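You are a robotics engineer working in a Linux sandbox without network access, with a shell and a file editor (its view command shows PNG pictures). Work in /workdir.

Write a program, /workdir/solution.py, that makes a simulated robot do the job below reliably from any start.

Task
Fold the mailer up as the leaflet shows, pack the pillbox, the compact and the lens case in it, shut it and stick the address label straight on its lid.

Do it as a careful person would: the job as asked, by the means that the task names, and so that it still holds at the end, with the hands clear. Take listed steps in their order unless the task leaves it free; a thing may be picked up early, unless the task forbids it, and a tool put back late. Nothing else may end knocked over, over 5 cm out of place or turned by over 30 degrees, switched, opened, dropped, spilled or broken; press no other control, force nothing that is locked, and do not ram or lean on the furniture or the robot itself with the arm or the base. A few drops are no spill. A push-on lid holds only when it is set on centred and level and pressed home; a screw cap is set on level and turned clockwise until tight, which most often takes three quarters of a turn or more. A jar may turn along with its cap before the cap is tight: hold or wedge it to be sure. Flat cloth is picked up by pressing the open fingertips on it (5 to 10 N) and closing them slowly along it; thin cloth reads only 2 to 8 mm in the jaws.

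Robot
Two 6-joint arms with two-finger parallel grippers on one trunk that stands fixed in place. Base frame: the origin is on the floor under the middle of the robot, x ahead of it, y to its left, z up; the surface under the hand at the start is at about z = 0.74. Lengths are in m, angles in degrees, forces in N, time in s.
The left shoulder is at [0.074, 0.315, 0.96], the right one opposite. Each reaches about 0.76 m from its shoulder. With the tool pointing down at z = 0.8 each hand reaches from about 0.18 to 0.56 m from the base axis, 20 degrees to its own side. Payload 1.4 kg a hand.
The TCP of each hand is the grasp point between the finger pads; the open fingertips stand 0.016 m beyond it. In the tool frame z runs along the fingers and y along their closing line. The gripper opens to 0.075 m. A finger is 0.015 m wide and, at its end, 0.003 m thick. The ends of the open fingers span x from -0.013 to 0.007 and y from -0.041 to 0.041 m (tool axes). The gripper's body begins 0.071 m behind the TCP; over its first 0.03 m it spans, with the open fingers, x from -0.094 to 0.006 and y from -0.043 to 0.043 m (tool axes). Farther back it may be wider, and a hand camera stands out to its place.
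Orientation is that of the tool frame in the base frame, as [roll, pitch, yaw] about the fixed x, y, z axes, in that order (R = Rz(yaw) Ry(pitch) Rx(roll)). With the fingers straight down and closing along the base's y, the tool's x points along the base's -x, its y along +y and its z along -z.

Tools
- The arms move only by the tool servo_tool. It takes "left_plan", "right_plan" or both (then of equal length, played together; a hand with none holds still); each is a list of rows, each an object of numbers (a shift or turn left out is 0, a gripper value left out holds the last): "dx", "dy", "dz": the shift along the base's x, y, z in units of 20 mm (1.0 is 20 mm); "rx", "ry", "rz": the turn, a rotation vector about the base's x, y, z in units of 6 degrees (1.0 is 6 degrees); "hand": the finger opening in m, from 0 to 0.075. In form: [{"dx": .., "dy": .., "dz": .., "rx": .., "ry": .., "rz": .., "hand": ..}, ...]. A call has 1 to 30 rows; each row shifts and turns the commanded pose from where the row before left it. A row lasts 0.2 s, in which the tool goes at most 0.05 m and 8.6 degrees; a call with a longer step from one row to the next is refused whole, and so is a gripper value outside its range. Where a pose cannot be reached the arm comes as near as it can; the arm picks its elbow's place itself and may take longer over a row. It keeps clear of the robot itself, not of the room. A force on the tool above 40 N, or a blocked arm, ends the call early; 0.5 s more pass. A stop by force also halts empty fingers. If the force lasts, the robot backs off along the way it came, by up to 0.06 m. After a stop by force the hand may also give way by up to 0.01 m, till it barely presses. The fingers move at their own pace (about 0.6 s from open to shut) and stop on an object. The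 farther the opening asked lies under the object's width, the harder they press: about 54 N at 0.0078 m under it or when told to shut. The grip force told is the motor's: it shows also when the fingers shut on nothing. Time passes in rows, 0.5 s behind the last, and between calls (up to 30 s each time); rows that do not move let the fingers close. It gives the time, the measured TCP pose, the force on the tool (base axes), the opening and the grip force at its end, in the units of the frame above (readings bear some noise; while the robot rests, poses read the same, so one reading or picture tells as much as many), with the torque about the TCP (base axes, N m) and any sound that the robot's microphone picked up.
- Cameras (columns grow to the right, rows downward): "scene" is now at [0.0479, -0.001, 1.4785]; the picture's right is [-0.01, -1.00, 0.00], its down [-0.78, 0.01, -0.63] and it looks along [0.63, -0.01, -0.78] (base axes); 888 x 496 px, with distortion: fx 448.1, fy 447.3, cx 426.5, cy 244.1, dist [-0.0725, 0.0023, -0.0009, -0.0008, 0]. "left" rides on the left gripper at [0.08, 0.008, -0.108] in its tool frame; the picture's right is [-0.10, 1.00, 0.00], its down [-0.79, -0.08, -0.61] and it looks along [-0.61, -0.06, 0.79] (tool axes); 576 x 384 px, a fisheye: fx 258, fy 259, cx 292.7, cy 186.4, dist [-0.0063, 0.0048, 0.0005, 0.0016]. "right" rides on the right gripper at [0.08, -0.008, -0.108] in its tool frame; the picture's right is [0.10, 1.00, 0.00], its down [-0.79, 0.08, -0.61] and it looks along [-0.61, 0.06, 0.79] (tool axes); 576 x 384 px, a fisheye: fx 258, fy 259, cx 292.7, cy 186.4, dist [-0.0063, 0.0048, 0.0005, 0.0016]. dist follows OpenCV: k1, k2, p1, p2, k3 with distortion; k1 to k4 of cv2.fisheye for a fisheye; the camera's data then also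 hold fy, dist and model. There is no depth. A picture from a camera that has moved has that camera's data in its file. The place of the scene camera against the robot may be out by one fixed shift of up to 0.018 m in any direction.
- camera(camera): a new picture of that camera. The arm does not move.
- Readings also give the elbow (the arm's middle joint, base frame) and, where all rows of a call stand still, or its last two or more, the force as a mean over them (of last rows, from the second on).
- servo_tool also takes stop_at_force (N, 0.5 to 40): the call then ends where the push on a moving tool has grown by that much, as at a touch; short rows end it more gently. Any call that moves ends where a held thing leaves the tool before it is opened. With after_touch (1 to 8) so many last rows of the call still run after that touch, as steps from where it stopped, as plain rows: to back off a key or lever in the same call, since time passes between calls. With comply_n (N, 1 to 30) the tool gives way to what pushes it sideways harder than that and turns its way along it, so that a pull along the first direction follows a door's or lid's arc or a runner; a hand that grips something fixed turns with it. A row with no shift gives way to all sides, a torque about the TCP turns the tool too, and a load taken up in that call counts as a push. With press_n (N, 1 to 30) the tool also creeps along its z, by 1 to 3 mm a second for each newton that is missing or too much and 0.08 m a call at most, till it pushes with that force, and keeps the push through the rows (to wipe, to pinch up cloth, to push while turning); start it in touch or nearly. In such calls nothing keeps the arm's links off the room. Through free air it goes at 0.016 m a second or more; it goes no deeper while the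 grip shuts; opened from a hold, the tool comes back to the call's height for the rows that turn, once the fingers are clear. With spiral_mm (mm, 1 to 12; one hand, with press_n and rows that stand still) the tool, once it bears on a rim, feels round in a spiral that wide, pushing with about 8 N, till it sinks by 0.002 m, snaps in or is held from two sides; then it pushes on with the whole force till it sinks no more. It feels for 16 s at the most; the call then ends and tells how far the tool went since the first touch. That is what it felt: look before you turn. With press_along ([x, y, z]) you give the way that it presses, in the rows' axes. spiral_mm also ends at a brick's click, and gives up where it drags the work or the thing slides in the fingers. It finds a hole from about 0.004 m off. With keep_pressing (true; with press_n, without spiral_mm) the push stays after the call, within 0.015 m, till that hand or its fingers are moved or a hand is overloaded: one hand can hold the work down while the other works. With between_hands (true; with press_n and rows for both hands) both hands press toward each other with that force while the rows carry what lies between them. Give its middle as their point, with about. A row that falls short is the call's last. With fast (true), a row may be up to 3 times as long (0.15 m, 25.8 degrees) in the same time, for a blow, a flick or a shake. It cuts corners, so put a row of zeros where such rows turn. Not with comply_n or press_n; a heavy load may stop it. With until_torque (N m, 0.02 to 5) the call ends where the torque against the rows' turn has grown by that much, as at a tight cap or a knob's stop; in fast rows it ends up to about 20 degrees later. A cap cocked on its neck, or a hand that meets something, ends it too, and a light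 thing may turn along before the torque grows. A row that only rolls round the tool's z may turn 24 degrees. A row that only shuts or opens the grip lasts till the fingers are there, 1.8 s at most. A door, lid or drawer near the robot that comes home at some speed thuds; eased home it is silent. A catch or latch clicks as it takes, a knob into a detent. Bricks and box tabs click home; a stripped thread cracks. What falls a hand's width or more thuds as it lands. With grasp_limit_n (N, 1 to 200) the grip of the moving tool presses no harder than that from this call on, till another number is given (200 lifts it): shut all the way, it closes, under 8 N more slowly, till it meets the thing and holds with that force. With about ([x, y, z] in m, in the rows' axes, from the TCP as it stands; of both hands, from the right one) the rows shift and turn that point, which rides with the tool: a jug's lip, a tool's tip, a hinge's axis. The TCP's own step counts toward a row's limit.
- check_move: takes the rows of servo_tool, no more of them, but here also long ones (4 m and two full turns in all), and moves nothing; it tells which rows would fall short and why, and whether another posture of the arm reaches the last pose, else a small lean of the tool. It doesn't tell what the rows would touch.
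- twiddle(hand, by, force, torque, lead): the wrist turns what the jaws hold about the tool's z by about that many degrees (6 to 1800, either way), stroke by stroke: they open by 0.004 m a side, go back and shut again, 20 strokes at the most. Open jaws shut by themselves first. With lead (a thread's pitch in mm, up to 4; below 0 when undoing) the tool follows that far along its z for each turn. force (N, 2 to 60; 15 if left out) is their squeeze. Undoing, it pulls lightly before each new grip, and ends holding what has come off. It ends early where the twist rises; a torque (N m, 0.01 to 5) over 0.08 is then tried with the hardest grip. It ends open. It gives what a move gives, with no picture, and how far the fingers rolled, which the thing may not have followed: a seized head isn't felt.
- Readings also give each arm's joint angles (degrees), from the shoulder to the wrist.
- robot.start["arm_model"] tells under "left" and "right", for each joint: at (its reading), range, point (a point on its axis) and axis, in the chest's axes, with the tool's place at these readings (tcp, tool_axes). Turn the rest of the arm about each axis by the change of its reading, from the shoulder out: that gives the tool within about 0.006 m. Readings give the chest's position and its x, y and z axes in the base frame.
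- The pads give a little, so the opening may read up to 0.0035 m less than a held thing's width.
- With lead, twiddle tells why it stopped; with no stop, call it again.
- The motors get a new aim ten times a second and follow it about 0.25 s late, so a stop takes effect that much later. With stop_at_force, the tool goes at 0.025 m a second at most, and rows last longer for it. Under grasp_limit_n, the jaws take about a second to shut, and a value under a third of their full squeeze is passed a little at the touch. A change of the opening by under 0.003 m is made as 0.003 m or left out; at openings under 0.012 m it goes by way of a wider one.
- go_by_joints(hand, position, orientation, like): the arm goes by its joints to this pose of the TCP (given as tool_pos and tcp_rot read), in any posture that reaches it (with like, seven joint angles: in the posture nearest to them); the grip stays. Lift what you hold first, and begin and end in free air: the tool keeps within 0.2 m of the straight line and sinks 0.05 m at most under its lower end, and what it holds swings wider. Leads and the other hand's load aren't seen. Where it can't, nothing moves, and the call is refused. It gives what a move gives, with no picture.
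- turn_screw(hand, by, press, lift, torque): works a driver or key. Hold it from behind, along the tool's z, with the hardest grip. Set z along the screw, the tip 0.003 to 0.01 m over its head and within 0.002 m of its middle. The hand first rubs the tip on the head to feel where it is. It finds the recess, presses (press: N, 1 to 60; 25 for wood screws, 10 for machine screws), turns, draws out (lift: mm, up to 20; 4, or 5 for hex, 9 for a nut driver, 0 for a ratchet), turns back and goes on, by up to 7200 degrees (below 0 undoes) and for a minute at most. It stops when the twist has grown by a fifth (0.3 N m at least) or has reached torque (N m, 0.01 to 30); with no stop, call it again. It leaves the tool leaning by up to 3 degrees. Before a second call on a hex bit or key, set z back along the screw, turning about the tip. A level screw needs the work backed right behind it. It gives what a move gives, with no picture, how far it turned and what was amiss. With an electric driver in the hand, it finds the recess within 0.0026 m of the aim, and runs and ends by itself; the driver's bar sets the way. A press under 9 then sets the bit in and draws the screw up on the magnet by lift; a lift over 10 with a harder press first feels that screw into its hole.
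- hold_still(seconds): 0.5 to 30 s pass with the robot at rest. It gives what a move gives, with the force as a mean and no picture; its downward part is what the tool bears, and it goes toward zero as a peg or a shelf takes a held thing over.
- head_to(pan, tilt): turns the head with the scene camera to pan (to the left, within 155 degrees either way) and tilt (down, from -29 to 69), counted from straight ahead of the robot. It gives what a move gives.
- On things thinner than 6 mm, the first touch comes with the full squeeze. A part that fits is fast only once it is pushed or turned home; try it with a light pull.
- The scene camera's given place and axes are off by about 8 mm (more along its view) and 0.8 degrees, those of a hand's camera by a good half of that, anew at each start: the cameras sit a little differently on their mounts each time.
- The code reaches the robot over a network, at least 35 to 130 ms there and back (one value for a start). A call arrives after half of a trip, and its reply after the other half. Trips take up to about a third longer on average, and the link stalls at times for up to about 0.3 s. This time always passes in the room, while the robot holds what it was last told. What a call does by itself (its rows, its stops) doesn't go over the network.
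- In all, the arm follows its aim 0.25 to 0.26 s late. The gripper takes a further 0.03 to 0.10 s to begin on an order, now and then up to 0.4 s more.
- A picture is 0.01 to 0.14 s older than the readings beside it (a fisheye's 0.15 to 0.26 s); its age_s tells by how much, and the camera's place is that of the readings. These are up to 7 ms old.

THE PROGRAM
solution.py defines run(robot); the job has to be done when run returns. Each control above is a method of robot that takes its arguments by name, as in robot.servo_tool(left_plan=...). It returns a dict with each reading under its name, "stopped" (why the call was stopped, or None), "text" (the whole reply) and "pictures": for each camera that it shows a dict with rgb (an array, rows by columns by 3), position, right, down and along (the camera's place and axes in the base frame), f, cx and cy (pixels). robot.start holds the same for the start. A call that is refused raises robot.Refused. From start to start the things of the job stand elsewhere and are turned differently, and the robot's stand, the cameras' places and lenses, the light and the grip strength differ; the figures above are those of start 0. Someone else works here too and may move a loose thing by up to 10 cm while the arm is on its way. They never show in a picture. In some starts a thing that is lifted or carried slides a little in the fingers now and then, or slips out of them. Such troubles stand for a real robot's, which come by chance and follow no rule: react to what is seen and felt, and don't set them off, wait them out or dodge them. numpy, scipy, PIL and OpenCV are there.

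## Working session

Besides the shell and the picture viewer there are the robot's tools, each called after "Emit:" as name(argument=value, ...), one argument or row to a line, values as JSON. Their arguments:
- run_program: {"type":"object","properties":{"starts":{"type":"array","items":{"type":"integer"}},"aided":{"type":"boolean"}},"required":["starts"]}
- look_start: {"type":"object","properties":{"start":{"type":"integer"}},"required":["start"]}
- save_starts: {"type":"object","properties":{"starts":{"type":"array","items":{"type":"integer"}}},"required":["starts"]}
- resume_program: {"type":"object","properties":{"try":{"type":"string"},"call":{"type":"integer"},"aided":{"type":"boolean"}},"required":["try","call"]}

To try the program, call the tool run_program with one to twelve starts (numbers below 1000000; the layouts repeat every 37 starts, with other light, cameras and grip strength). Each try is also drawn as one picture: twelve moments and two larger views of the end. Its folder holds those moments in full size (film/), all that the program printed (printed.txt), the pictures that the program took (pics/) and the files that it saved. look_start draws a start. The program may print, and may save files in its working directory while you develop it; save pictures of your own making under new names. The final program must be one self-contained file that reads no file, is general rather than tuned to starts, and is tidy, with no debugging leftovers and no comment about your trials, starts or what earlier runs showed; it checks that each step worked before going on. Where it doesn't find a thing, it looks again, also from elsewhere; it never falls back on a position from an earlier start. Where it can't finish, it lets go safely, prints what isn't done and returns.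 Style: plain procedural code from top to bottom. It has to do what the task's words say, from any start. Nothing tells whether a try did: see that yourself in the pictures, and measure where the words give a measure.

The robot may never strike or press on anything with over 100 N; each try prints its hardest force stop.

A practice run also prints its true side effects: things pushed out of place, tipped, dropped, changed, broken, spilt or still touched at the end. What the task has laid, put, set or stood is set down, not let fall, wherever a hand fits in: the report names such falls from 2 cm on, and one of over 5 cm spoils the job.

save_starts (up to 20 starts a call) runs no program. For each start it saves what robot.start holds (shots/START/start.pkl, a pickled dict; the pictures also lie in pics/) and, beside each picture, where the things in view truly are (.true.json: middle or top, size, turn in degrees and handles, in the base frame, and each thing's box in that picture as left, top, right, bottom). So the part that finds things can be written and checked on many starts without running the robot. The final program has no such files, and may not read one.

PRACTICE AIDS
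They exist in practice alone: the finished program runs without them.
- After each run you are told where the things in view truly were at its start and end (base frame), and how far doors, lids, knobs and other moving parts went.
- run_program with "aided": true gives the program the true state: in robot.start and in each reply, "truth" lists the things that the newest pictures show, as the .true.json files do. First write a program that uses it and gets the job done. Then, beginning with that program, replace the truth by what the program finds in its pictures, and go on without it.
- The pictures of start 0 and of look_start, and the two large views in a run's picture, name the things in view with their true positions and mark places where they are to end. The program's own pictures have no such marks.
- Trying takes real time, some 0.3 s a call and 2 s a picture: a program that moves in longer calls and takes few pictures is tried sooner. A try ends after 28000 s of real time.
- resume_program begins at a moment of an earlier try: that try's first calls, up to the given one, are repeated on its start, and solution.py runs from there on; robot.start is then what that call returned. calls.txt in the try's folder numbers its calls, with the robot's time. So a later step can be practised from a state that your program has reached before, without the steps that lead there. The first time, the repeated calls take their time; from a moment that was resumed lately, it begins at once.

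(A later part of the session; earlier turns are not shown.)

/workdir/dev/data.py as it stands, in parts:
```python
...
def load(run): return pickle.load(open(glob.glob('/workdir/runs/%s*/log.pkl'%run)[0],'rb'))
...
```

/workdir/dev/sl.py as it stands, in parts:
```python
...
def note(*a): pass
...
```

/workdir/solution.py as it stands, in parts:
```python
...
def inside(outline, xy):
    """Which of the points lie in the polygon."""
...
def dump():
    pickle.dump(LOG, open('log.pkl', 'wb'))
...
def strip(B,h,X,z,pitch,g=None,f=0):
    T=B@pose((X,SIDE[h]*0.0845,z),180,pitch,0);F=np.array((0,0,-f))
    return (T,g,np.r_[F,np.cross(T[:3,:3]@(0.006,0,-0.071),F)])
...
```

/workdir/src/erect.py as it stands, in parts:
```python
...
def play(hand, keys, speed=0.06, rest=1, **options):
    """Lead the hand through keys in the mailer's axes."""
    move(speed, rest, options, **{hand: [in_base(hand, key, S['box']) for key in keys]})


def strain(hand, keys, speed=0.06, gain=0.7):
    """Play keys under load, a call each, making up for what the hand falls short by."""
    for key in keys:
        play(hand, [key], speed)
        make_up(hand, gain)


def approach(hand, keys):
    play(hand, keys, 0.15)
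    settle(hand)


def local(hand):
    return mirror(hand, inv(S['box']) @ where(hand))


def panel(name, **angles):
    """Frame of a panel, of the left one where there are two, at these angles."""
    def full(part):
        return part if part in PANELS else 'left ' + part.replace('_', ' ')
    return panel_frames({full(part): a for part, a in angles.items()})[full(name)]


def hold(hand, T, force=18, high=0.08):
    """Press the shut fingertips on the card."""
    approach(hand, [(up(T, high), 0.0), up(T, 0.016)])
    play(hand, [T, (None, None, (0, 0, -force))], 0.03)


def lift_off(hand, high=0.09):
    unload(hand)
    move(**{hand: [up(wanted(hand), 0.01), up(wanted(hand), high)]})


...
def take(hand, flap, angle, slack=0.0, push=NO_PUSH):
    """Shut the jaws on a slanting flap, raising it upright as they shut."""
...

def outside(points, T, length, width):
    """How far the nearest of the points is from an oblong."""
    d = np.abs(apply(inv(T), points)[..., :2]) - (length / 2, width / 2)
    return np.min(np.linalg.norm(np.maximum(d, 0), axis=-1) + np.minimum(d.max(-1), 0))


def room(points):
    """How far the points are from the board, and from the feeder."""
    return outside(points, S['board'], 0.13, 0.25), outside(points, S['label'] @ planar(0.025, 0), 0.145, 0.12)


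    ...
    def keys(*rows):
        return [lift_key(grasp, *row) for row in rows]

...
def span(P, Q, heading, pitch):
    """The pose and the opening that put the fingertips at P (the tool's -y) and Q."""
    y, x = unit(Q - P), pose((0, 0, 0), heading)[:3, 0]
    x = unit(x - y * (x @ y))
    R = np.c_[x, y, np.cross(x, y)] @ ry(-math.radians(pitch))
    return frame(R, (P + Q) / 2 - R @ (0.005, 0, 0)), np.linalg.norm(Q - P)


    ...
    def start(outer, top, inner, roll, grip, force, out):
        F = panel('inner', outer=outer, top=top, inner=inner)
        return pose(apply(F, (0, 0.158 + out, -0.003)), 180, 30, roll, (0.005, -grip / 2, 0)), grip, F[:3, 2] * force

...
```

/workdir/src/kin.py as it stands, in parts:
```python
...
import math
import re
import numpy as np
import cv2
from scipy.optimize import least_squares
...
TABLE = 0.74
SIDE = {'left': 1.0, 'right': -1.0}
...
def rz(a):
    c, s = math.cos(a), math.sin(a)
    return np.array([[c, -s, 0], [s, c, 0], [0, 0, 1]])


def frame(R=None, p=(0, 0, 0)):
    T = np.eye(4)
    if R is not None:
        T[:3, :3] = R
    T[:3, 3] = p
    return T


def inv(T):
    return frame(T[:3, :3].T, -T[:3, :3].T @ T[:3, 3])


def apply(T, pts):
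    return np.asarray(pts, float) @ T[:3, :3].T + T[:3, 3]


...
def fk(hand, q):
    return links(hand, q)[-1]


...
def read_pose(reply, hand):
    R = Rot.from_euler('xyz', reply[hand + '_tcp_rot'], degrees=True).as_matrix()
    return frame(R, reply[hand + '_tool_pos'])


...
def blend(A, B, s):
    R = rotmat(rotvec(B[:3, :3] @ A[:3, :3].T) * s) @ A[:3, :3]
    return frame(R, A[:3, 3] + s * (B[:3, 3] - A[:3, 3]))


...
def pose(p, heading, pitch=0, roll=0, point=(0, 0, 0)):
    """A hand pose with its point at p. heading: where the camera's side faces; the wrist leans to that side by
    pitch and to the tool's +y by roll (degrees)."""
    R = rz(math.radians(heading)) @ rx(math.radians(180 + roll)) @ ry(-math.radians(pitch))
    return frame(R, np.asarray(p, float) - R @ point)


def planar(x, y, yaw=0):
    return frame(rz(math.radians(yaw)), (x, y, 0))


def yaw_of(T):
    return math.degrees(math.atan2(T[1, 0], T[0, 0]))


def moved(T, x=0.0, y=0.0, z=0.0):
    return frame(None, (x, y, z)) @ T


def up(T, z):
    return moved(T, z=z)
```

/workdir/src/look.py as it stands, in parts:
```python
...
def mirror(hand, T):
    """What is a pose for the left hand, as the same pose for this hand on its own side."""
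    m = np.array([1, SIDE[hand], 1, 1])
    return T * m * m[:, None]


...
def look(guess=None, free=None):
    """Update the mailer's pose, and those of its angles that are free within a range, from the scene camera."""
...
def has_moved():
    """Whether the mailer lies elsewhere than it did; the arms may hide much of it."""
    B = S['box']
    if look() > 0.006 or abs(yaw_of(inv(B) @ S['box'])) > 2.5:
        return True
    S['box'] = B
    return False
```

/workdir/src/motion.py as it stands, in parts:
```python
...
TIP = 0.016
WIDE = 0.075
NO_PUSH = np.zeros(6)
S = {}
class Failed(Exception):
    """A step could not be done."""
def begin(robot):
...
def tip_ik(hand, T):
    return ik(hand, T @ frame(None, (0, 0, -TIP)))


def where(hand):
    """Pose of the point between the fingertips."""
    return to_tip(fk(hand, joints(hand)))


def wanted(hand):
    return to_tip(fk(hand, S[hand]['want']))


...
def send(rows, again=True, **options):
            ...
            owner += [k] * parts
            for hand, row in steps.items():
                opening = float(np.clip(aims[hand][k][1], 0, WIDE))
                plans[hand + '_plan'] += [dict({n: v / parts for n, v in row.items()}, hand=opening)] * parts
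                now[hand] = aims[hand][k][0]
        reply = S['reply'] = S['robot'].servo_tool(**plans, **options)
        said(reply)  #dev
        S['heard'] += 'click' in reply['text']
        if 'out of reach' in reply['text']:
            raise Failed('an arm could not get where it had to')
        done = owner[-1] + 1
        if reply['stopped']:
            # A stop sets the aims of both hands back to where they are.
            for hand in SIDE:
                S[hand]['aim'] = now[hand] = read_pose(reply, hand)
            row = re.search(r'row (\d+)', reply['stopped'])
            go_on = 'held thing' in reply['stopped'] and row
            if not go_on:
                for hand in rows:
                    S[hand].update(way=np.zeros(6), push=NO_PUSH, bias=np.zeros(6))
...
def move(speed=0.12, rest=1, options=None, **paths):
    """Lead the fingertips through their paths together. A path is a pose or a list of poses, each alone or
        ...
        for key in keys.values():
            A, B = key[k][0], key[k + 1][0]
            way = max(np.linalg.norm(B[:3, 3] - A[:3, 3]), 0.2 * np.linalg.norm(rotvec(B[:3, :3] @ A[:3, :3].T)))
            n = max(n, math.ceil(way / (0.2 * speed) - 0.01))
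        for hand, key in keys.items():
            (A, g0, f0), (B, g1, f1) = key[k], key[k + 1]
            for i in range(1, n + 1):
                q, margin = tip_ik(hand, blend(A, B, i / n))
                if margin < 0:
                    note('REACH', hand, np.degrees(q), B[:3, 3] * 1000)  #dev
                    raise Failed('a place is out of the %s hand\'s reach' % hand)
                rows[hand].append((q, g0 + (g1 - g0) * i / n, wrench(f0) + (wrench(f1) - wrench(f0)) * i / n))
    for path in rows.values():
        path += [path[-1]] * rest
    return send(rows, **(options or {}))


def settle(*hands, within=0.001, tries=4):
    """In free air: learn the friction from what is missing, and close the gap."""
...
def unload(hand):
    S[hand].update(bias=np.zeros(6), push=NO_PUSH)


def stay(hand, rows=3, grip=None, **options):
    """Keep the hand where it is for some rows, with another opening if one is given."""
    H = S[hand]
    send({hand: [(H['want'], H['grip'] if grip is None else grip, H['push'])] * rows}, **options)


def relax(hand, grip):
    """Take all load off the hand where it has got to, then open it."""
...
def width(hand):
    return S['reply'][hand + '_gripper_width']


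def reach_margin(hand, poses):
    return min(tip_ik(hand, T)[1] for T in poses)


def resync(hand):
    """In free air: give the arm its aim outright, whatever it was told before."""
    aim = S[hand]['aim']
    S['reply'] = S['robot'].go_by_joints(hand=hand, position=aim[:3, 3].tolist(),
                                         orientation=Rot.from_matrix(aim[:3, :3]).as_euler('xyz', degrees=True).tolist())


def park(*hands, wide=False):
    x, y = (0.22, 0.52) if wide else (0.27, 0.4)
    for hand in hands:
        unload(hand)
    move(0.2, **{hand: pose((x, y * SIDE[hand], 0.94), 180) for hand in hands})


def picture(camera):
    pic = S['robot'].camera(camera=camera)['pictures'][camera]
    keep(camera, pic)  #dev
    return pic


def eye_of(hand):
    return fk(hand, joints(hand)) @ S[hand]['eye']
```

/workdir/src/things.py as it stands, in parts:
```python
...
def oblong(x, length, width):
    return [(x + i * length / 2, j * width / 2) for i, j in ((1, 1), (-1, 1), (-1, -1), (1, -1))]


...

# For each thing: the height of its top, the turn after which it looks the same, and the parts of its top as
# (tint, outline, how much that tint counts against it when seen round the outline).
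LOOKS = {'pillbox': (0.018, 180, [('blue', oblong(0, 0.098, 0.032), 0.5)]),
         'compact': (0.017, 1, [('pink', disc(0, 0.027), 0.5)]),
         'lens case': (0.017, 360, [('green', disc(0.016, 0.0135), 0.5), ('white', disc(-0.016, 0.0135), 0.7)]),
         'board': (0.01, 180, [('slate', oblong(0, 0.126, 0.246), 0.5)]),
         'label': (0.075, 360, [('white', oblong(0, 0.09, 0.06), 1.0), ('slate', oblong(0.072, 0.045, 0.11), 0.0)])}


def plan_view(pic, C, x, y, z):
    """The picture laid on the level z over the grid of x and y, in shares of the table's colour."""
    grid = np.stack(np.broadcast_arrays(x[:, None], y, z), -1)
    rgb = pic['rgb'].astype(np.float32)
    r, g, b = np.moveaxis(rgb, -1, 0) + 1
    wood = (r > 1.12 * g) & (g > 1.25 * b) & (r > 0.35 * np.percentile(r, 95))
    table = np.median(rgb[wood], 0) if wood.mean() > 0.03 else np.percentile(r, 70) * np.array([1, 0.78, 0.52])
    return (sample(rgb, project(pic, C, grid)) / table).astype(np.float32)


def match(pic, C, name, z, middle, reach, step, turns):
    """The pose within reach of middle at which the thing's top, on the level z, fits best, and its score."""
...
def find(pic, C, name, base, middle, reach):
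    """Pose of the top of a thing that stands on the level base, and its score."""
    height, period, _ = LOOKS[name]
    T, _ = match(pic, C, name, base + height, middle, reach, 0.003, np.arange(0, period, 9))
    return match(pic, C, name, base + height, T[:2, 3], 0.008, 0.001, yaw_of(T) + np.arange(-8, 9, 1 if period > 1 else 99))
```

```bash
cd /workdir/src; cat > pack.py <<'E'


# For each thing: its length and width, its place in the mailer, and the hand's heading there with its roll on
# the way in and at the floor.
PACKING = {'pillbox': (0.098, 0.032, (0.022, 0.0), 90, -14, -14), 'compact': (0.056, 0.056, (-0.008, 0.029), 180, -6, -6),
           'lens case': (0.062, 0.03, (-0.012, -0.034), 90, -10, -2)}
PADS = (0.002, 0, 0)


def in_mailer(T):
    return outside(T[:3, 3], S['box'], 0.113, 0.16) < 0


def sticks_out(name, T):
    """How far a packed thing reaches into the room that the wings and the tuck flap need."""
    length, breadth = PACKING[name][:2]
    r = 0.005 if name == 'pillbox' else breadth / 2
    x, y, _ = apply(inv(S['box']) @ T, [(*p, 0) for p in oblong(0, length - 2 * r, breadth - 2 * r)]).T
    return max(np.abs(y).max() + r - 0.073, -x.min() + r - 0.05)


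def best_grip(name, T, others):
    """The hand's pose on a thing, the breadth that it takes, its pitch, and whether it can go into the mailer so."""
    length, breadth = PACKING[name][:2]
    base = T[2, 3] - LOOKS[name][0]
    turns = {'pillbox': (0, 180), 'lens case': (0, 90, 180, 270), 'compact': range(0, 360, 15)}[name]
    found = []
    for turn, pitch, roll in itertools.product(turns, (26, 20, 32, 38, 42), (0, 4, -4, 8, -8, 13, -13)):
        lengthwise = name == 'lens case' and turn % 180 > 0
        size = length if lengthwise else breadth
        half = min(size + 0.024, WIDE) / 2
        G = pose((*T[:2, 3], base + 0.0045 + 0.7 * half * abs(math.sin(math.radians(roll)))), yaw_of(T) + turn, pitch, roll, PADS)
        fingers = apply(G, list(itertools.product((-0.012, 0.007), (-half - 0.008, half + 0.008), (0,))))
        free = min([outside(fingers, P, *PACKING[other][:2]) for other, P in others.items()] + [0.01])
        direct = pitch <= 32 and abs(roll) <= 4 and not lengthwise
        cost = abs(pitch - 26) / 12 + abs(roll) / 6 + 2 * (not direct) - 200 * free + abs((yaw_of(T) + turn) % 360 - 170) / 150
        if reach_margin('left', [G, up(G, 0.06)]) > 0.04:
            found.append((cost, G, size, pitch, direct))
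    if not found:
        raise Failed('the %s is out of reach' % name)
    return min(found, key=lambda grip: grip[0])[1:]


def holding(size):
    return size - 0.007 < width('left') < size + 0.005


def pick_up(name, T, others):
    """Take a thing with the left hand. Gives its pose in the hand's axes, and the grip's figures."""
    G, size, _, _ = best_grip(name, T, others)
    opening = min(size + 0.024, WIDE)
    over = max((moved(G, -back, 0, 0.13) for back in (0, 0.03, 0.06)), key=lambda P: min(reach_margin('left', [P]), 0.1))
    move(0.18, left=[(over, opening), up(G, 0.05)])
    settle('left', within=0.002, tries=2)
    seen, score = locate(picture('left'), eye_of('left'), name, T[:2, 3], 0.03)
    note('hover', name, '%.2f' % score, (seen - T)[:3, 3] * 1000, '%.1f' % yaw_of(inv(T) @ seen))  #dev
    if score < SURE[name] or np.linalg.norm(seen[:2, 3] - T[:2, 3]) > 0.025:
        raise Failed('the %s was moved' % name)
    G, size, pitch, direct = best_grip(name, seen, others)
    move(left=[(up(G, 0.05), min(size + 0.024, WIDE)), up(G, 0.022)])
    settle('left')
    move(0.05, left=G)
    stay('left', 2, 0.0, grasp_limit_n=15)
    note('gripped', name, width('left'), pitch, direct)  #dev
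    if not holding(size):
        raise Failed('the %s was missed' % name)
    S['load'] = inv(G) @ up(seen, -LOOKS[name][0])
    move(left=[up(G, 0.02), blend(up(G, 0.06), over, 0.1)])
    return size, pitch, direct


def let_go(size):
    """Press what the left hand holds lightly on what is under it, and open."""
    move(0.04, left=(wanted('left'), None, (0, 0, -2)))
    move(rest=2, options=dict(grasp_limit_n=200), left=(None, min(size + 0.006, WIDE), NO_PUSH))
    S['load'] = None


def set_aside():
    """Set what the left hand holds down on the table beside the mailer, lying as it is easiest to take."""
    def grip(turn):
        return S['box'] @ frame(rz(math.radians(turn)), (-0.02, 0.17, TABLE - FLOOR)) @ inv(S['load'])

    G = min((grip(turn) for turn in (0, 180)), key=lambda G: abs(yaw_of(G) % 360 - 135))
    move(0.1, left=[up(G, 0.06), up(G, 0.02)])
    settle('left')
    move(0.04, left=G)
    let_go(width('left') + 0.01)
    lift_off('left')


def put_in(name, size, pitch):
    length, _, (x, y), heading, roll_in, roll = PACKING[name]
    tilt = math.radians(max(pitch - 28, 0))

    def at(z, roll, x=x, y=y):
        return pose((x, y, 0.0065 + z + length / 2 * tilt), heading, min(pitch, 28), roll, PADS)

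    play('left', [at(0.09, 0, x - 0.04, y + 0.13), at(0.08, roll_in)], 0.1)
    if holding(size) and has_moved():
        play('left', [at(0.08, roll_in)], 0.1)
    if not holding(size):
        S['load'] = None
        raise Failed('the %s has slipped from the fingers' % name)
    play('left', [at(0.05, roll_in), at(0.02, (roll_in + roll) / 2)], 0.08)
    settle('left')
    peek('held', 'left')  #dev
    play('left', [at(0, roll)], 0.04)
    let_go(size)
    if name == 'pillbox':
        play('left', [at(0.025, roll), (at(0.024, 0, -0.024), 0.0), at(0.002, 0, -0.024), at(0.002, -4, -0.004),
                      (at(0.002, -13, 0.018), None, (1, 0, 0)), (at(0.014, -5, 0.0), None, NO_PUSH), at(0.1, 0, 0.0)])
    else:
        play('left', [at(0.02, (roll_in + roll) / 2), at(0.05, roll_in), at(0.1, roll_in)], 0.1)
    play('left', [at(0.12, 0, x - 0.04, y + 0.18)], 0.15)


def pack(name):
    """Put a thing into the mailer. One that can only be taken awkwardly is first set down nearer."""
    for _ in range(3):
        park('left', wide=True)
        look(free={'lid': (-15, 15)})
        T = spot(name, 'left')
        if in_mailer(T):
            note('packed', name, (inv(S['box']) @ T)[:2, 3] * 1000, yaw_of(inv(S['box']) @ T), 'out %.1f' % (sticks_out(name, T) * 1000))  #dev
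            return
        later = list(PACKING)[list(PACKING).index(name) + 1:]
        size, pitch, direct = pick_up(name, T, {other: spot(other, 'left') for other in later})
        if direct:
            put_in(name, size, pitch)
        else:
            set_aside()
    raise Failed('the %s is not in the mailer' % name)
E
cat > shut.py <<'E'


def on_tuck(tuck=0, force=0, twist=0, lid=0):
    """The hand on the upright tuck flap, pressing the mailer down through the lid and twisting the flap."""
    F = panel('tuck', back=90, lid=lid, tuck=tuck)
    T = F @ inv(panel('tuck', back=90)) @ pose((0.0565, 0.03, 0.2015), 90, 40, 0, PADS)
    push = np.array((3 * twist, 0, -force))
    return T, None, np.r_[push, np.cross(apply(F, (0.229, 0.03, 0)) - apply(T, (0, 0, -TIP)), push) - (0, twist, 0)]


def take_tuck(hand):
    T = on_tuck(S['angles'].get('tuck', 0), lid=S['angles'].get('lid', 0))[0]
    approach(hand, [(moved(T, -0.03, 0.15, 0.03), 0.045), moved(T, 0, 0.05, 0.045)])
    play(hand, [T])
    settle(hand, tries=2)
    play(hand, [(None, 0.012), (None, 0.0)], rest=3, grasp_limit_n=200)
    if not 0.0008 < width(hand) < 0.006:
        raise Failed('the tuck flap was missed')
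    play(hand, [on_tuck(force=5), on_tuck(force=10)])


def drop_tuck(hand):
    relax(hand, 0.03)
    T = local(hand)
    play(hand, [moved(T, 0, 0.05, 0.04), moved(T, -0.05, 0.2, 0)], 0.15)


def fold_wing(hand):
    """Bend the lid's wing far in, while the other hand holds the lid by the tuck flap."""
    def at(wing, pitch, roll, force=0.0, out=0.038, high=0.125, off=0.006):
        F = panel('wing', back=90, wing=wing)
        return pose(apply(F, (0.0565 + high, 0.077 + out, -off)), 180, pitch, roll, PADS), 0.0, F[:3, 2] * force

    name = hand + ' wing'
    take_tuck(OTHER[hand])
    look({'lid': 0, 'tuck': 0})
    approach(hand, [at(0, 8, 48, 0, 0.11, 0.17, 0), at(0, 5, 48, 0, 0.085, 0.15, 0.02), at(0, 3, 48, 0, 0.04, off=0.02)])
    play(hand, [at(0, 3, 48, 1.5), at(25, 8, 46, 2.5), at(55, 18, 40, 2.5), at(90, 30, 30, 2.5), at(120, 38, 24, 2.5),
                at(140, 40, 22, 2.5), at(162, 42, 18, 2.7)], rest=8)
    peek('wing')  #dev
    unload(hand)
    play(hand, [at(135, 40, 22), at(110, 38, 26), at(80, 30, 32, off=0.015), at(80, 25, 35, high=0.16, off=0.06)], 0.1)
    drop_tuck(OTHER[hand])
    park('left', 'right')
    look({name: 87}, {name: (-10, 125), 'lid': (-15, 15), 'tuck': (-20, 20)})
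    if S['angles'][name] < 78:
        raise Failed('a wing does not stay in')


def over_tuck(lid, tuck, along, push=NO_PUSH, lift=0.0):
    """One fingertip on the tuck flap, along from its crease, and the other behind the lid."""
    F, G = panel('tuck', back=90, lid=lid, tuck=tuck), panel('lid', back=90, lid=lid)
    P, O = apply(F, (0.229 + along, 0.018, -0.0015 - lift)), apply(G, (0.229, 0.018, -0.0015 - 0.006 * (tuck < 100)))
    roll = math.radians(max(0, lid - 35))
    line = np.array((math.cos(roll), 0, math.sin(roll)))
    T, gap = span(P, P + line * ((O - P) @ G[:3, 2] / (line @ G[:3, 2])), 90, 38)
    return T, 0.034 if lid > 5 else gap, push


def on_lid(lid, roll, gap, force):
    """The rear fingertip on the lid, near its front edge."""
    Q, a = apply(panel('lid', back=90, lid=lid), (0.201, 0.018, -0.0015)), math.radians(roll)
    return (*span(Q - gap * np.array((math.cos(a), 0, math.sin(a))), Q, 90, 38), (0, 0, -force))


def shut(hand='right'):
    """One hand twists the tuck flap forward. The other takes it over, keeps it bent while it swings the lid down
    until the flap is behind the front wall, and presses the lid home."""
    other = OTHER[hand]
    take_tuck(other)
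    look({'lid': 0, 'tuck': 0})
    strain(other, [on_tuck(tuck, 6, twist) for tuck, twist in ((12, 0.15), (28, 0.17), (45, 0.14), (62, 0.12), (78, 0.12))], gain=0.5)
    peek('twisted')  #dev
    T, gap, _ = over_tuck(0, 78, 0.047, lift=0.012)
    approach(hand, [(moved(T, -0.03, 0.12, 0.02), gap), moved(T, 0, 0.02, 0.015), T])
    play(hand, [over_tuck(0, 80, 0.047, (0.35, 0, -2))], 0.03, 2)
    relax(other, 0.025)
    play(other, [local(other) @ frame(None, (0, 0, -0.06)), pose((-0.12, 0.13, 0.17), 150, 40)], 0.12)
    peek('handed', other)  #dev
    swing = ((0, 95, 0.044, (0, 0, -2.5)), (0, 110, 0.04, (0.5, 0, -3.3)), (2, 120, 0.036, (-0.5, 0, -4)),
             (14, 122, 0.034, (-1.8, 0, -6)), (27, 122, 0.034, (-1, 0, -6)), (40, 122, 0.034, (0, 0, -5)),
             (52, 122, 0.034, (0, 0, -4)), (62, 122, 0.032, (0, 0, -3.5)), (69, 122, 0.03, (0, 0, -3.5)))
    strain(hand, [over_tuck(*row) for row in swing], 0.05, 0.4)
    peek('swung', other)  #dev
    strain(hand, [on_lid(70, 20, 0.036, 3), on_lid(72, 6, 0.042, 3), on_lid(80, 0, 0.055, 3)], 0.05, 0.3)
    peek('in', other)  #dev
    for force in (4, 10, 20):
        play(hand, [on_lid(90, 0, 0.06, force)], 0.05, 2)
    lift_off(hand)
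    park('left', 'right')
    look({'lid': 90, 'tuck': 90, 'left wing': 90, 'right wing': 90}, {'lid': (20, 93)})
    if S['angles']['lid'] < 86:
        raise Failed('the lid does not stay shut')
E
cat > label.py <<'E'


LID_TOP = 0.0645
LABEL_Y = -0.018


def pinch(L, x, z, gap, lean, pitch):
    """The right hand at a label with the axes L, leaning back from it, with its lower fingertip at x and z."""
    return L @ pose((x, 0, z), 270, pitch, lean, (0, gap / 2, 0)), gap


def peel_keys(L, lean, pitch):
    """Down before the label's free end, under it, shut on it, and up."""
    rows = (((-0.085, 0.08, 0.04), (-0.085, 0.015, 0.04), (-0.085, -0.012, 0.04)), ((-0.06, -0.013, 0.04), (-0.032, -0.012, 0.04)),
            ((-0.031, -0.004, 0.018), (-0.03, 0.001, 0.0)), ((-0.025, 0.02, 0.0), (-0.015, 0.045, 0.0), (-0.015, 0.1, 0.0)))
    return [[pinch(L, *row, lean, pitch) for row in part] for part in rows]


def best_pinch(L):
    """The lean and the pitch with which the label is within reach, both on the feeder and on the lid."""
    def merit(way):
        poses = [T for part in peel_keys(L, *way) for T, _ in part]
        poses += [pinch(S['box'] @ planar(0, LABEL_Y), x, z, 0, 45, way[1])[0] for x, z in ((0, 0.18), (-0.07, 0.07))]
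        return min(reach_margin('right', poses), 0.08) - 0.0008 * abs(way[0] - 45) - 0.0004 * abs(way[1] + 10)
    way = max(itertools.product((45, 52, 38, 31, 24), (-10, 0, 10, 20, -18)), key=merit)
    note('pinch', way, '%.3f' % merit(way))  #dev
    return way


def peel_label():
    """Peel the label off the feeder with the right hand. Gives the hand's pitch."""
    L = spot('label', 'right')
    views = [moved(pose(L[:3, 3], heading, pitch), -0.02, 0, 0.075) for pitch in (20, 32, 42) for heading in (180, 200, 160)]
    move(0.18, right=[(up(T, z), WIDE) for T in [max(views, key=lambda T: min(reach_margin('right', [T]), 0.1))] for z in (0.04, 0)])
    settle('right', within=0.002, tries=2)
    seen, score = locate(picture('right'), eye_of('right'), 'label', L[:2, 3], 0.03)
    note('hover label %.2f' % score, (seen - L)[:3, 3] * 1000, '%.1f' % yaw_of(inv(L) @ seen))  #dev
    if score < SURE['label'] or np.linalg.norm(seen[:2, 3] - L[:2, 3]) > 0.025:
        raise Failed('the feeder was moved')
    lean, pitch = best_pinch(seen)
    down, under, close, off = peel_keys(seen, lean, pitch)
    move(right=down)
    settle('right')
    move(0.03, right=under)
    settle('right', tries=2)
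    peek('under', 'right')  #dev
    move(0.02, 3, dict(grasp_limit_n=200), right=close)
    move(0.03, right=off)
    peek('peeled', 'right')  #dev
    note('peeled', width('right'))  #dev
    return pitch


def lay_label(pitch):
    """Touch the hanging label's far end to the lid, lay the rest down toward the robot, and slip the fingers off it."""
    def at(slope, z=0.0, x=0.0, gap=0.0):
        a, length = math.radians(slope), 0.072
        chord = length * (1 - 0.07 * (1 - slope / 49) ** 2)
        L = S['box'] @ frame(None, (0.047, LABEL_Y, LID_TOP))
        return pinch(L, x - chord * math.cos(a), z + length * math.sin(a), gap, 45, pitch)

    move(right=[at(49, 0.06)])
    if has_moved():
        move(right=[at(49, 0.06)])
    move(right=[at(49, 0.02)])
    settle('right')
    peek('over')  #dev
    move(0.03, 2, right=[at(slope) for slope in (47, 38, 28, 18, 8, 3)])
    T = pose((0.028, LABEL_Y + 0.012, LID_TOP + 0.001), 90, 42, 0, PADS)
    play('left', [(pose((-0.03, 0.14, 0.16), 140, 30), 0.0), pose((0.04, 0.11, 0.1), 95, 45)], 0.15)
    hold('left', T, 8, 0.03)
    peek('pressed')  #dev
    move(0.03, 2, right=[at(3, gap=0.012)])
    move(0.03, right=[at(3, 0.001, -0.02, 0.012), at(3, 0.001, -0.045, 0.012)])
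    lift_off('left', 0.03)
    play('left', [pose((0.04, 0.15, 0.12), 95, 45)], 0.15)
    park('left')
    move(right=[at(3, 0.06, -0.05, 0.012)])
    park('right')


def press_label():
    """Press the label on all along, with both fingertips."""
    for x, high in ((0.034, 0.08), (0.012, 0.02), (-0.01, 0.02), (-0.032, 0.02)):
        T = pose((x, -LABEL_Y, LID_TOP + 0.001), 180, 15, 0, PADS)
        play('right', [(up(T, high), 0.036, NO_PUSH), up(T, 0.008)], 0.15)
        play('right', [T, (None, None, (0, 0, -12))], 0.04, 3)
        play('right', [(up(T, 0.01), None, NO_PUSH)])
    lift_off('right')
    park('right')


def stick_label():
    park('right', wide=True)
    look()
    lay_label(peel_label())
    look()
    press_label()
    look()
E
cat > main.py <<'E'


def retreat():
    """Let go safely of whatever is held, and bring both hands back."""
    if S.get('load') is not None:
        set_aside()
    for hand in SIDE:
        relax(hand, min(width(hand) + 0.02, WIDE))
    for hand in sorted(SIDE, key=lambda hand: -where(hand)[2, 3]):
        T = wanted(hand)
        rise = np.clip(0.95 - T[2, 3], 0.04, 0.11)
        ways = [up(T, rise), moved(T, -0.03, 0, rise), T @ frame(None, (0, 0, -rise))]
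        move(0.08, **{hand: max(ways, key=lambda way: min(reach_margin(hand, [blend(T, way, 0.5), way]), 0.02))})
        aim_at(hand, pose((0.27, 0.4 * SIDE[hand], 0.96), 180))


def attempt(step, free=None, tries=3):
    """Do a step. Where it fails, stand back, look at how the mailer and its free flaps are now, and try again."""
    for left in range(tries, 0, -1):
        try:
            return step()
        except (Failed, S['robot'].Refused) as trouble:
            note('TROUBLE', trouble)  #dev
            peek('trouble')  #dev
            retreat()
            if left == 1:
                raise
            if free is not None:
                look(free=free)


def job():
    """The steps in their order: what each is, how it is done, and which flaps it may leave anywhere within a range."""
    walls = {'front': (-3, 115), 'back': (-3, 95)}
    steps = [('finding the blank', get_bearings, None), ('finding the board and the feeder', find_stands, {}),
             ('raising the back wall', fold_back, walls), ('raising the front wall', fold_front, walls)]
    for hand in ('right', 'left'):
        name = hand + ' inner'
        steps.append(('lifting the %s side' % hand, partial(pry_up, hand, INNER, name, 32), {name: (-3, 75)}))
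    for hand in ('left', 'right'):
        ears = {'%s %s ear' % (hand, wall): (-60, 120) for wall in walls}
        steps.append(('folding the %s ears in' % hand, partial(fold_ears, hand), {**walls, **ears}))
    for hand, step in (('right', fold_first_side), ('left', fold_second_side)):
        side = {hand + ' outer': (-3, 93), hand + ' top': (-3, 95), hand + ' inner': (0, 150)}
        steps.append(('locking the %s side wall' % hand, partial(step, hand), {**side, **walls}))
    steps += [('packing the ' + name, partial(pack, name), {}) for name in PACKING]
    lid = {'lid': (-15, 93), 'tuck': (-20, 100)}
    steps += [('folding the %s wing in' % hand, partial(fold_wing, hand), lid) for hand in SIDE]
    return steps + [('shutting the lid', shut, lid), ('sticking the label on', stick_label, {})]


def run(robot):
    begin(robot)
    steps = job()
    steps = resume(robot, steps)  #dev
    for k, (name, step, free) in enumerate(steps):
        checkpoint(name)  #dev
        try:
            attempt(step, free)
        except (Failed, robot.Refused) as trouble:
            print('Stopped at %s: %s.' % (name, trouble))
            print('Not done: %s.' % ', '.join(name for name, _, _ in steps[k:]))
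            finish()  #dev
            return
    finish()  #dev
    print('The mailer is packed, shut and labelled.')
E
python3 - <<'E'
import re
p='/workdir/src/kin.py';s=open(p).read()
s=s.replace("import re\n","import re\nfrom functools import partial\n");open(p,'w').write(s)
p='/workdir/src/motion.py';s=open(p).read()
s=s.replace('''def resync(hand):
    """In free air: give the arm its aim outright, whatever it was told before."""
    aim = S[hand]['aim']
    S['reply'] = S['robot'].go_by_joints(hand=hand, position=aim[:3, 3].tolist(),
                                         orientation=Rot.from_matrix(aim[:3, :3]).as_euler('xyz', degrees=True).tolist())
''','''def aim_at(hand, T):
    """In free air: go to a pose by the joints, whatever the arm was told before."""
    H, q = S[hand], tip_ik(hand, T)[0]
    aim = fk(hand, q + H['trail'].mean(0) - H['offset'])
    S['reply'] = S['robot'].go_by_joints(hand=hand, position=aim[:3, 3].tolist(),
                                         orientation=Rot.from_matrix(aim[:3, :3]).as_euler('xyz', degrees=True).tolist())
    H.update(aim=aim, want=q, way=np.zeros(6))
''')
s=s.replace('''        if 'out of reach' in reply['text']:
            raise''','''        if 'out of reach' in reply['text']:
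            for hand in rows:
                S[hand]['aim'] = read_pose(reply, hand)
            raise''')
s=s.replace("if margin < 0:","if margin < -0.02:")
open(p,'w').write(s)
E
grep -n "go_by_joints" -r /workdir/dev/*.py | head
```

```text
/workdir/dev/motion.py:200:    S['reply'] = S['robot'].go_by_joints(hand=hand, position=aim[:3, 3].tolist(),
```

```bash
cd /workdir/src; python3 - <<'E'
p='/workdir/src/things.py';s=open(p).read()
s=s.replace('''# For each thing: the height of its top, the turn after which it looks the same, and the parts of its top as
# (tint, outline, how much that tint counts against it when seen round the outline).''','''# For each thing: the height of its top, how far either way it may be turned, and the parts of its top as
# (tint, outline, how much that tint counts against it when seen round the outline).''')
s=s.replace("(0.018, 180,","(0.018, 90,").replace("(0.017, 1,","(0.017, 0,").replace("(0.017, 360,","(0.017, 180,").replace("(0.01, 180,","(0.01, 90,").replace("(0.075, 360,","(0.075, 90,")
s=s.replace('''    height, period, _ = LOOKS[name]
    T, _ = match(pic, C, name, base + height, middle, reach, 0.003, np.arange(0, period, 9))
    return match(pic, C, name, base + height, T[:2, 3], 0.008, 0.001, yaw_of(T) + np.arange(-8, 9, 1 if period > 1 else 99))
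''','''    height, turn, _ = LOOKS[name]
    T, _ = match(pic, C, name, base + height, middle, reach, 0.003, np.arange(-turn, turn + 1, 9))
    return match(pic, C, name, base + height, T[:2, 3], 0.008, 0.001, yaw_of(T) + (np.arange(-8, 8.1, 0.5) if turn else np.zeros(1)))


def outside(points, T, length, breadth):
    """How far the nearest of the points is from an oblong; below 0 if inside."""
    d = np.abs(apply(inv(T), points)[..., :2]) - (length / 2, breadth / 2)
    return np.min(np.linalg.norm(np.maximum(d, 0), axis=-1) + np.minimum(d.max(-1), 0))


def locate(pic, C, name, middle, reach):
    """Find a thing; a small one may stand on the board or on the table."""
    if name not in ('board', 'label'):
        T, score = find(pic, C, name, TABLE + LOOKS['board'][0], middle, reach)
        if outside(T[:3, 3], S['board'], 0.13, 0.25) < 0:
            return T, score
        middle, reach = T[:2, 3], 0.02
    return find(pic, C, name, TABLE, middle, reach)
''')
s=s.replace('''

def plan_view''','''
SURE = {'pillbox': 0.4, 'compact': 0.4, 'lens case': 0.4, 'board': 0.3, 'label': 0.25}


def plan_view''',1).replace("0.0)])}\n\nSURE","0.0)])}\nSURE")
open(p,'w').write(s)
p='/workdir/src/erect.py';s=open(p).read()
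i=s.index('def outside');j=s.index('def room')
s=s[:i]+s[j:];open(p,'w').write(s)
p='/workdir/src/look.py';s=open(p).read()
s+='''

def spot(hand, *names):
    """Find things on the hand's side of the table with the scene camera, or else with that hand's camera."""
    names = list(names)
    for y in (None, 0.38, 0.2):
        if y is not None:
            move(0.18, **{hand: (mirror(hand, pose((0.33, y, 0.93), 180, 38)), WIDE)})
        pic, C = (picture('scene'), S['scene']) if y is None else (picture(hand), eye_of(hand))
        for name in names[:]:
            T, score = locate(pic, C, name, (0.46, 0.22 if name in PACKING else 0.38 * SIDE[hand]), 0.4 if name in PACKING else 0.3)
            spotted(name, T, score)  #dev
            if score > SURE[name]:
                S[name] = T
                names.remove(name)
            elif name == 'board':
                break
        if not names:
            return
    raise Failed('the %s is not to be seen' % names[0])


def find_stands():
    spot('left', 'board')
    spot('right', 'label')
    park('left', 'right')
'''
open(p,'w').write(s)
p='/workdir/src/pack.py';s=open(p).read()
s=s.replace('''        T = spot(name, 'left')
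''','''        later = list(PACKING)[list(PACKING).index(name) + 1:]
        spot('left', 'board', name, *later)
        T = S[name]
''').replace('''        later = list(PACKING)[list(PACKING).index(name) + 1:]
        size, pitch, direct = pick_up(name, T, {other: spot(other, 'left') for other in later})
''','''        size, pitch, direct = pick_up(name, T, {other: S[other] for other in later})
''').replace('''"""Take a thing with the left hand. Gives its pose in the hand's axes, and the grip's figures."""''','''"""Take a thing with the left hand. Gives the grip's figures."""''')
open(p,'w').write(s)
p='/workdir/src/label.py';s=open(p).read()
s=s.replace("    L = spot('label', 'right')\n","    spot('right', 'label')\n    L = S['label']\n");open(p,'w').write(s)
p='/workdir/src/main.py';s=open(p).read()
s=s.replace("        aim_at(hand, pose((0.27, 0.4 * SIDE[hand], 0.96), 180))\n","        aim_at(hand, wanted(hand))\n        park(hand)\n");open(p,'w').write(s)
E
cat > dbg.py <<'E'


import pickle, glob, os, time
np.set_printoptions(precision=1, suppress=True, linewidth=200)
LOG, SEEN, DEV = [], {}, dict(truth=None, shift=np.zeros(3), calls=0, stop=None, peek=True)
SHORT = {'front wall': 'front', 'back wall': 'back', 'lid': 'lid', 'tuck flap': 'tuck'}
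for _s in SIDE:
    for _a, _b in (('front ear', 'front ear'), ('back ear', 'back ear'), ('lid wing', 'wing'), ('outer wall', 'outer'), ('wall top', 'top'), ('inner wall', 'inner')):
        SHORT[_s + ' ' + _a] = _s + ' ' + _b


def tiny(name):
    return ''.join(w[0] for w in name.split()) if ' ' in name else name


class Spy:
    def __init__(self, robot):
        self.robot, self.start, self.Refused = robot, robot.start, robot.Refused

    def __getattr__(self, name):
        def call(**k):
            r = getattr(self.robot, name)(**k)
            DEV['calls'] += 1
            DEV['t'] = r.get('t', DEV.get('t', 0))
            if name == 'camera':
                DEV['truth'] = r.get('truth')
            return r
        return call


def note(*a):
    with open('log.txt', 'a') as f:
        print('%d/%.0f' % (DEV['calls'], DEV.get('t', 0)), *a, file=f)


def state():
    return pickle.loads(pickle.dumps({k: v for k, v in S.items() if k not in ('robot', 'reply')}))


def true_pose(name):
    for t in DEV['truth'] or []:
        if t['name'] == name:
            return frame(rz(math.radians(t['yaw'] + 90 * (name in ('mailer', 'address label')))), t['centre']), t['tilt']
    return None, None


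def true_angles():
    return {SHORT[t['name'][7:]]: t['now'] for t in DEV['truth'] or [] if t['name'][7:] in SHORT and 'now' in t}


def keep(camera, pic, tag=''):
    small = dict(pic, rgb=cv2.imencode('.png', pic['rgb'])[1])
    LOG.append(dict(cam=camera, tag=tag, pic=small, r={k: v for k, v in S['reply'].items() if k not in ('pictures', 'text', 'truth')},
                    S=state(), truth=DEV['truth'], shift=DEV['shift'], call=DEV['calls']))
    out = ['%s=%.0f' % (tiny(k), v) for k, v in true_angles().items() if abs(v - SEEN.get(k, 0)) > 2.5 and not SEEN.update({k: v})]
    T, tilt = true_pose('mailer')
    if T is not None:
        w = np.r_[T[:2, 3] * 1000, (yaw_of(T) + 90) % 180 - 90, tilt]
        if np.abs(w - SEEN.get('box', 0)).max() > 1.5:
            SEEN['box'] = w
            out.append('box %.0f %.0f %.0f tilt %.0f' % tuple(w))
    if tag and 'box' in S:
        for name in ('address label',):
            L, tilt = true_pose(name)
            if L is not None and T is not None and L[1, 3] > T[1, 3] - 0.1:
                D = inv(T) @ L
                out.append('label %s yaw %.0f tilt %d' % (D[:3, 3] * 1000, (yaw_of(D) + 90) % 180 - 90, tilt))
    if out or tag:
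        note('  pic', len(LOG) - 1, camera, tag, '|', *out)


def peek(tag, camera='scene'):
    if DEV['peek']:
        keep(camera, S['robot'].camera(camera=camera)['pictures'][camera], tag)


def calibrated():
    T, _ = true_pose('mailer')
    if T is not None:
        DEV['shift'] = (S['box'] - T)[:3, 3] * (1, 1, 0)
        note('shift', DEV['shift'] * 1000, 'yaw %.1f' % ((yaw_of(inv(T) @ S['box']) + 90) % 180 - 90))


def miss(T, name):
    G, _ = true_pose(name)
    if G is None:
        return ''
    return 'err %s %.0f' % ((T[:2, 3] - G[:2, 3] - DEV['shift'][:2]) * 1000, (yaw_of(inv(G) @ T) + 90) % 180 - 90)


def looked(B, found, free, fit, near):
    A = true_angles()
    note('look', len(LOG) - 1, 'q %.2f/%.2f' % (fit, near), miss(B, 'mailer'), *['%s=%.0f(%s)' % (tiny(k), found[k], '%.0f' % A[k] if k in A else '') for k in free])


def spotted(name, T, score):
    note('spot', name, '%.2f' % score, T[:3, 3] * 1000, '%.0f' % yaw_of(T), miss(T, {'label': 'address label', 'board': 'lost property board'}.get(name, name)))


def said(r):
    for l in r['text'].split('\n'):
        if l.strip() and not l.startswith(('left_', 'right_', 't:', 'chest', 'head')) and 'joints allow' not in l and 'stops so far' not in l:
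            note('SAID', l[:200])


def mark(name):
    pass


def checkpoint(name):
    if name == DEV['stop']:
        finish()
        raise SystemExit
    S['reply'] = S['robot'].hold_still(seconds=0.5)
    pickle.dump((name, state(), DEV, SEEN, S['reply']['t'], S['reply']['left_tool_pos']), open('state_%d.pkl' % DEV['calls'], 'wb'))
    pickle.dump(LOG, open('log.pkl', 'wb'))
    note('=====', name, time.strftime('%H:%M:%S'))


def resume(robot, steps):
    S['robot'] = Spy(robot)
    if robot.start['t'] < 1:
        return steps
    for f in sorted(glob.glob('/workdir/runs/*/state_[0-9]*.pkl'), reverse=True):
        name, old, dev, seen, t, pos = pickle.load(open(f, 'rb'))
        if abs(t - robot.start['t']) < 0.02 and np.allclose(pos, robot.start['left_tool_pos'], atol=3e-4):
            S.update(old)
            DEV.update(shift=dev['shift'], calls=dev['calls'])
            SEEN.update(seen)
            note('resumed', f)
            return steps[[s[0] for s in steps].index(name):]
    raise SystemExit('no state')


def finish():
    peek('end')
    note('END', time.strftime('%H:%M:%S'))
    pickle.dump(LOG, open('log.pkl', 'wb'))
E
sed -i "/mark('front')/d" erect.py
cat > ../dev/build.py <<'E'
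import sys,re,py_compile
ORDER=['kin','cam','model','tips','motion','flat','card','things','look','erect','pack','shut','label','main']
text=''.join(open(f'/workdir/src/{f}.py').read() for f in ORDER)
if 'final' in sys.argv:
    text=open('/workdir/src/head.py').read()+''.join(l for l in text.splitlines(True) if not l.rstrip().endswith('#dev'))
else:
    text+=open('/workdir/src/dbg.py').read()
    for a in sys.argv[1:]:
        text+='\n'+a+'\n'
open('/workdir/solution.py','w').write(text)
py_compile.compile('/workdir/solution.py',doraise=True)
print(len(text.splitlines()),'lines')
E
cd ..; python3 dev/build.py; python3 -m pyflakes solution.py 2>&1 | head; python3 - <<'E'
import pickle
s=pickle.load(open('/workdir/shots/3/start.pkl','rb'));print(s.keys()); print(s['text'][:300] if 'text' in s else '')
E
```

```text
1897 lines
python3.13: No module named pyflakes
dict_keys(['stopped', 'text', 't', 'left_tool_pos', 'left_tcp_rot', 'left_ft_force', 'left_wrist_torque', 'left_gripper_width', 'left_grip_force', 'left_joint angles', 'left_elbow', 'right_tool_pos', 'right_tcp_rot', 'right_ft_force', 'right_wrist_torque', 'right_gripper_width', 'right_grip_force', 'right_joint angles', 'right_elbow', 'chest position', 'chest axes', 'head pan, tilt', 'pictures', 'arm_model'])
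t: 0.0
left_tool_pos: [0.2131, 0.5028, 1.0246]
left_tcp_rot: [178.7, -0.1, -179.2]
left_ft_force: [-1.6, -1.2, -0.6]
left_wrist_torque: [0.03, 0.01, 0.0]
left_gripper_width: 0.075
left_grip_force: 0.0
left_joint angles: [-45.3, 2.3, 0.0, 92.2, 84.7, 91.0, -44.5]
left_elbow: [0.0818, 0.3219, 1.2239]
```

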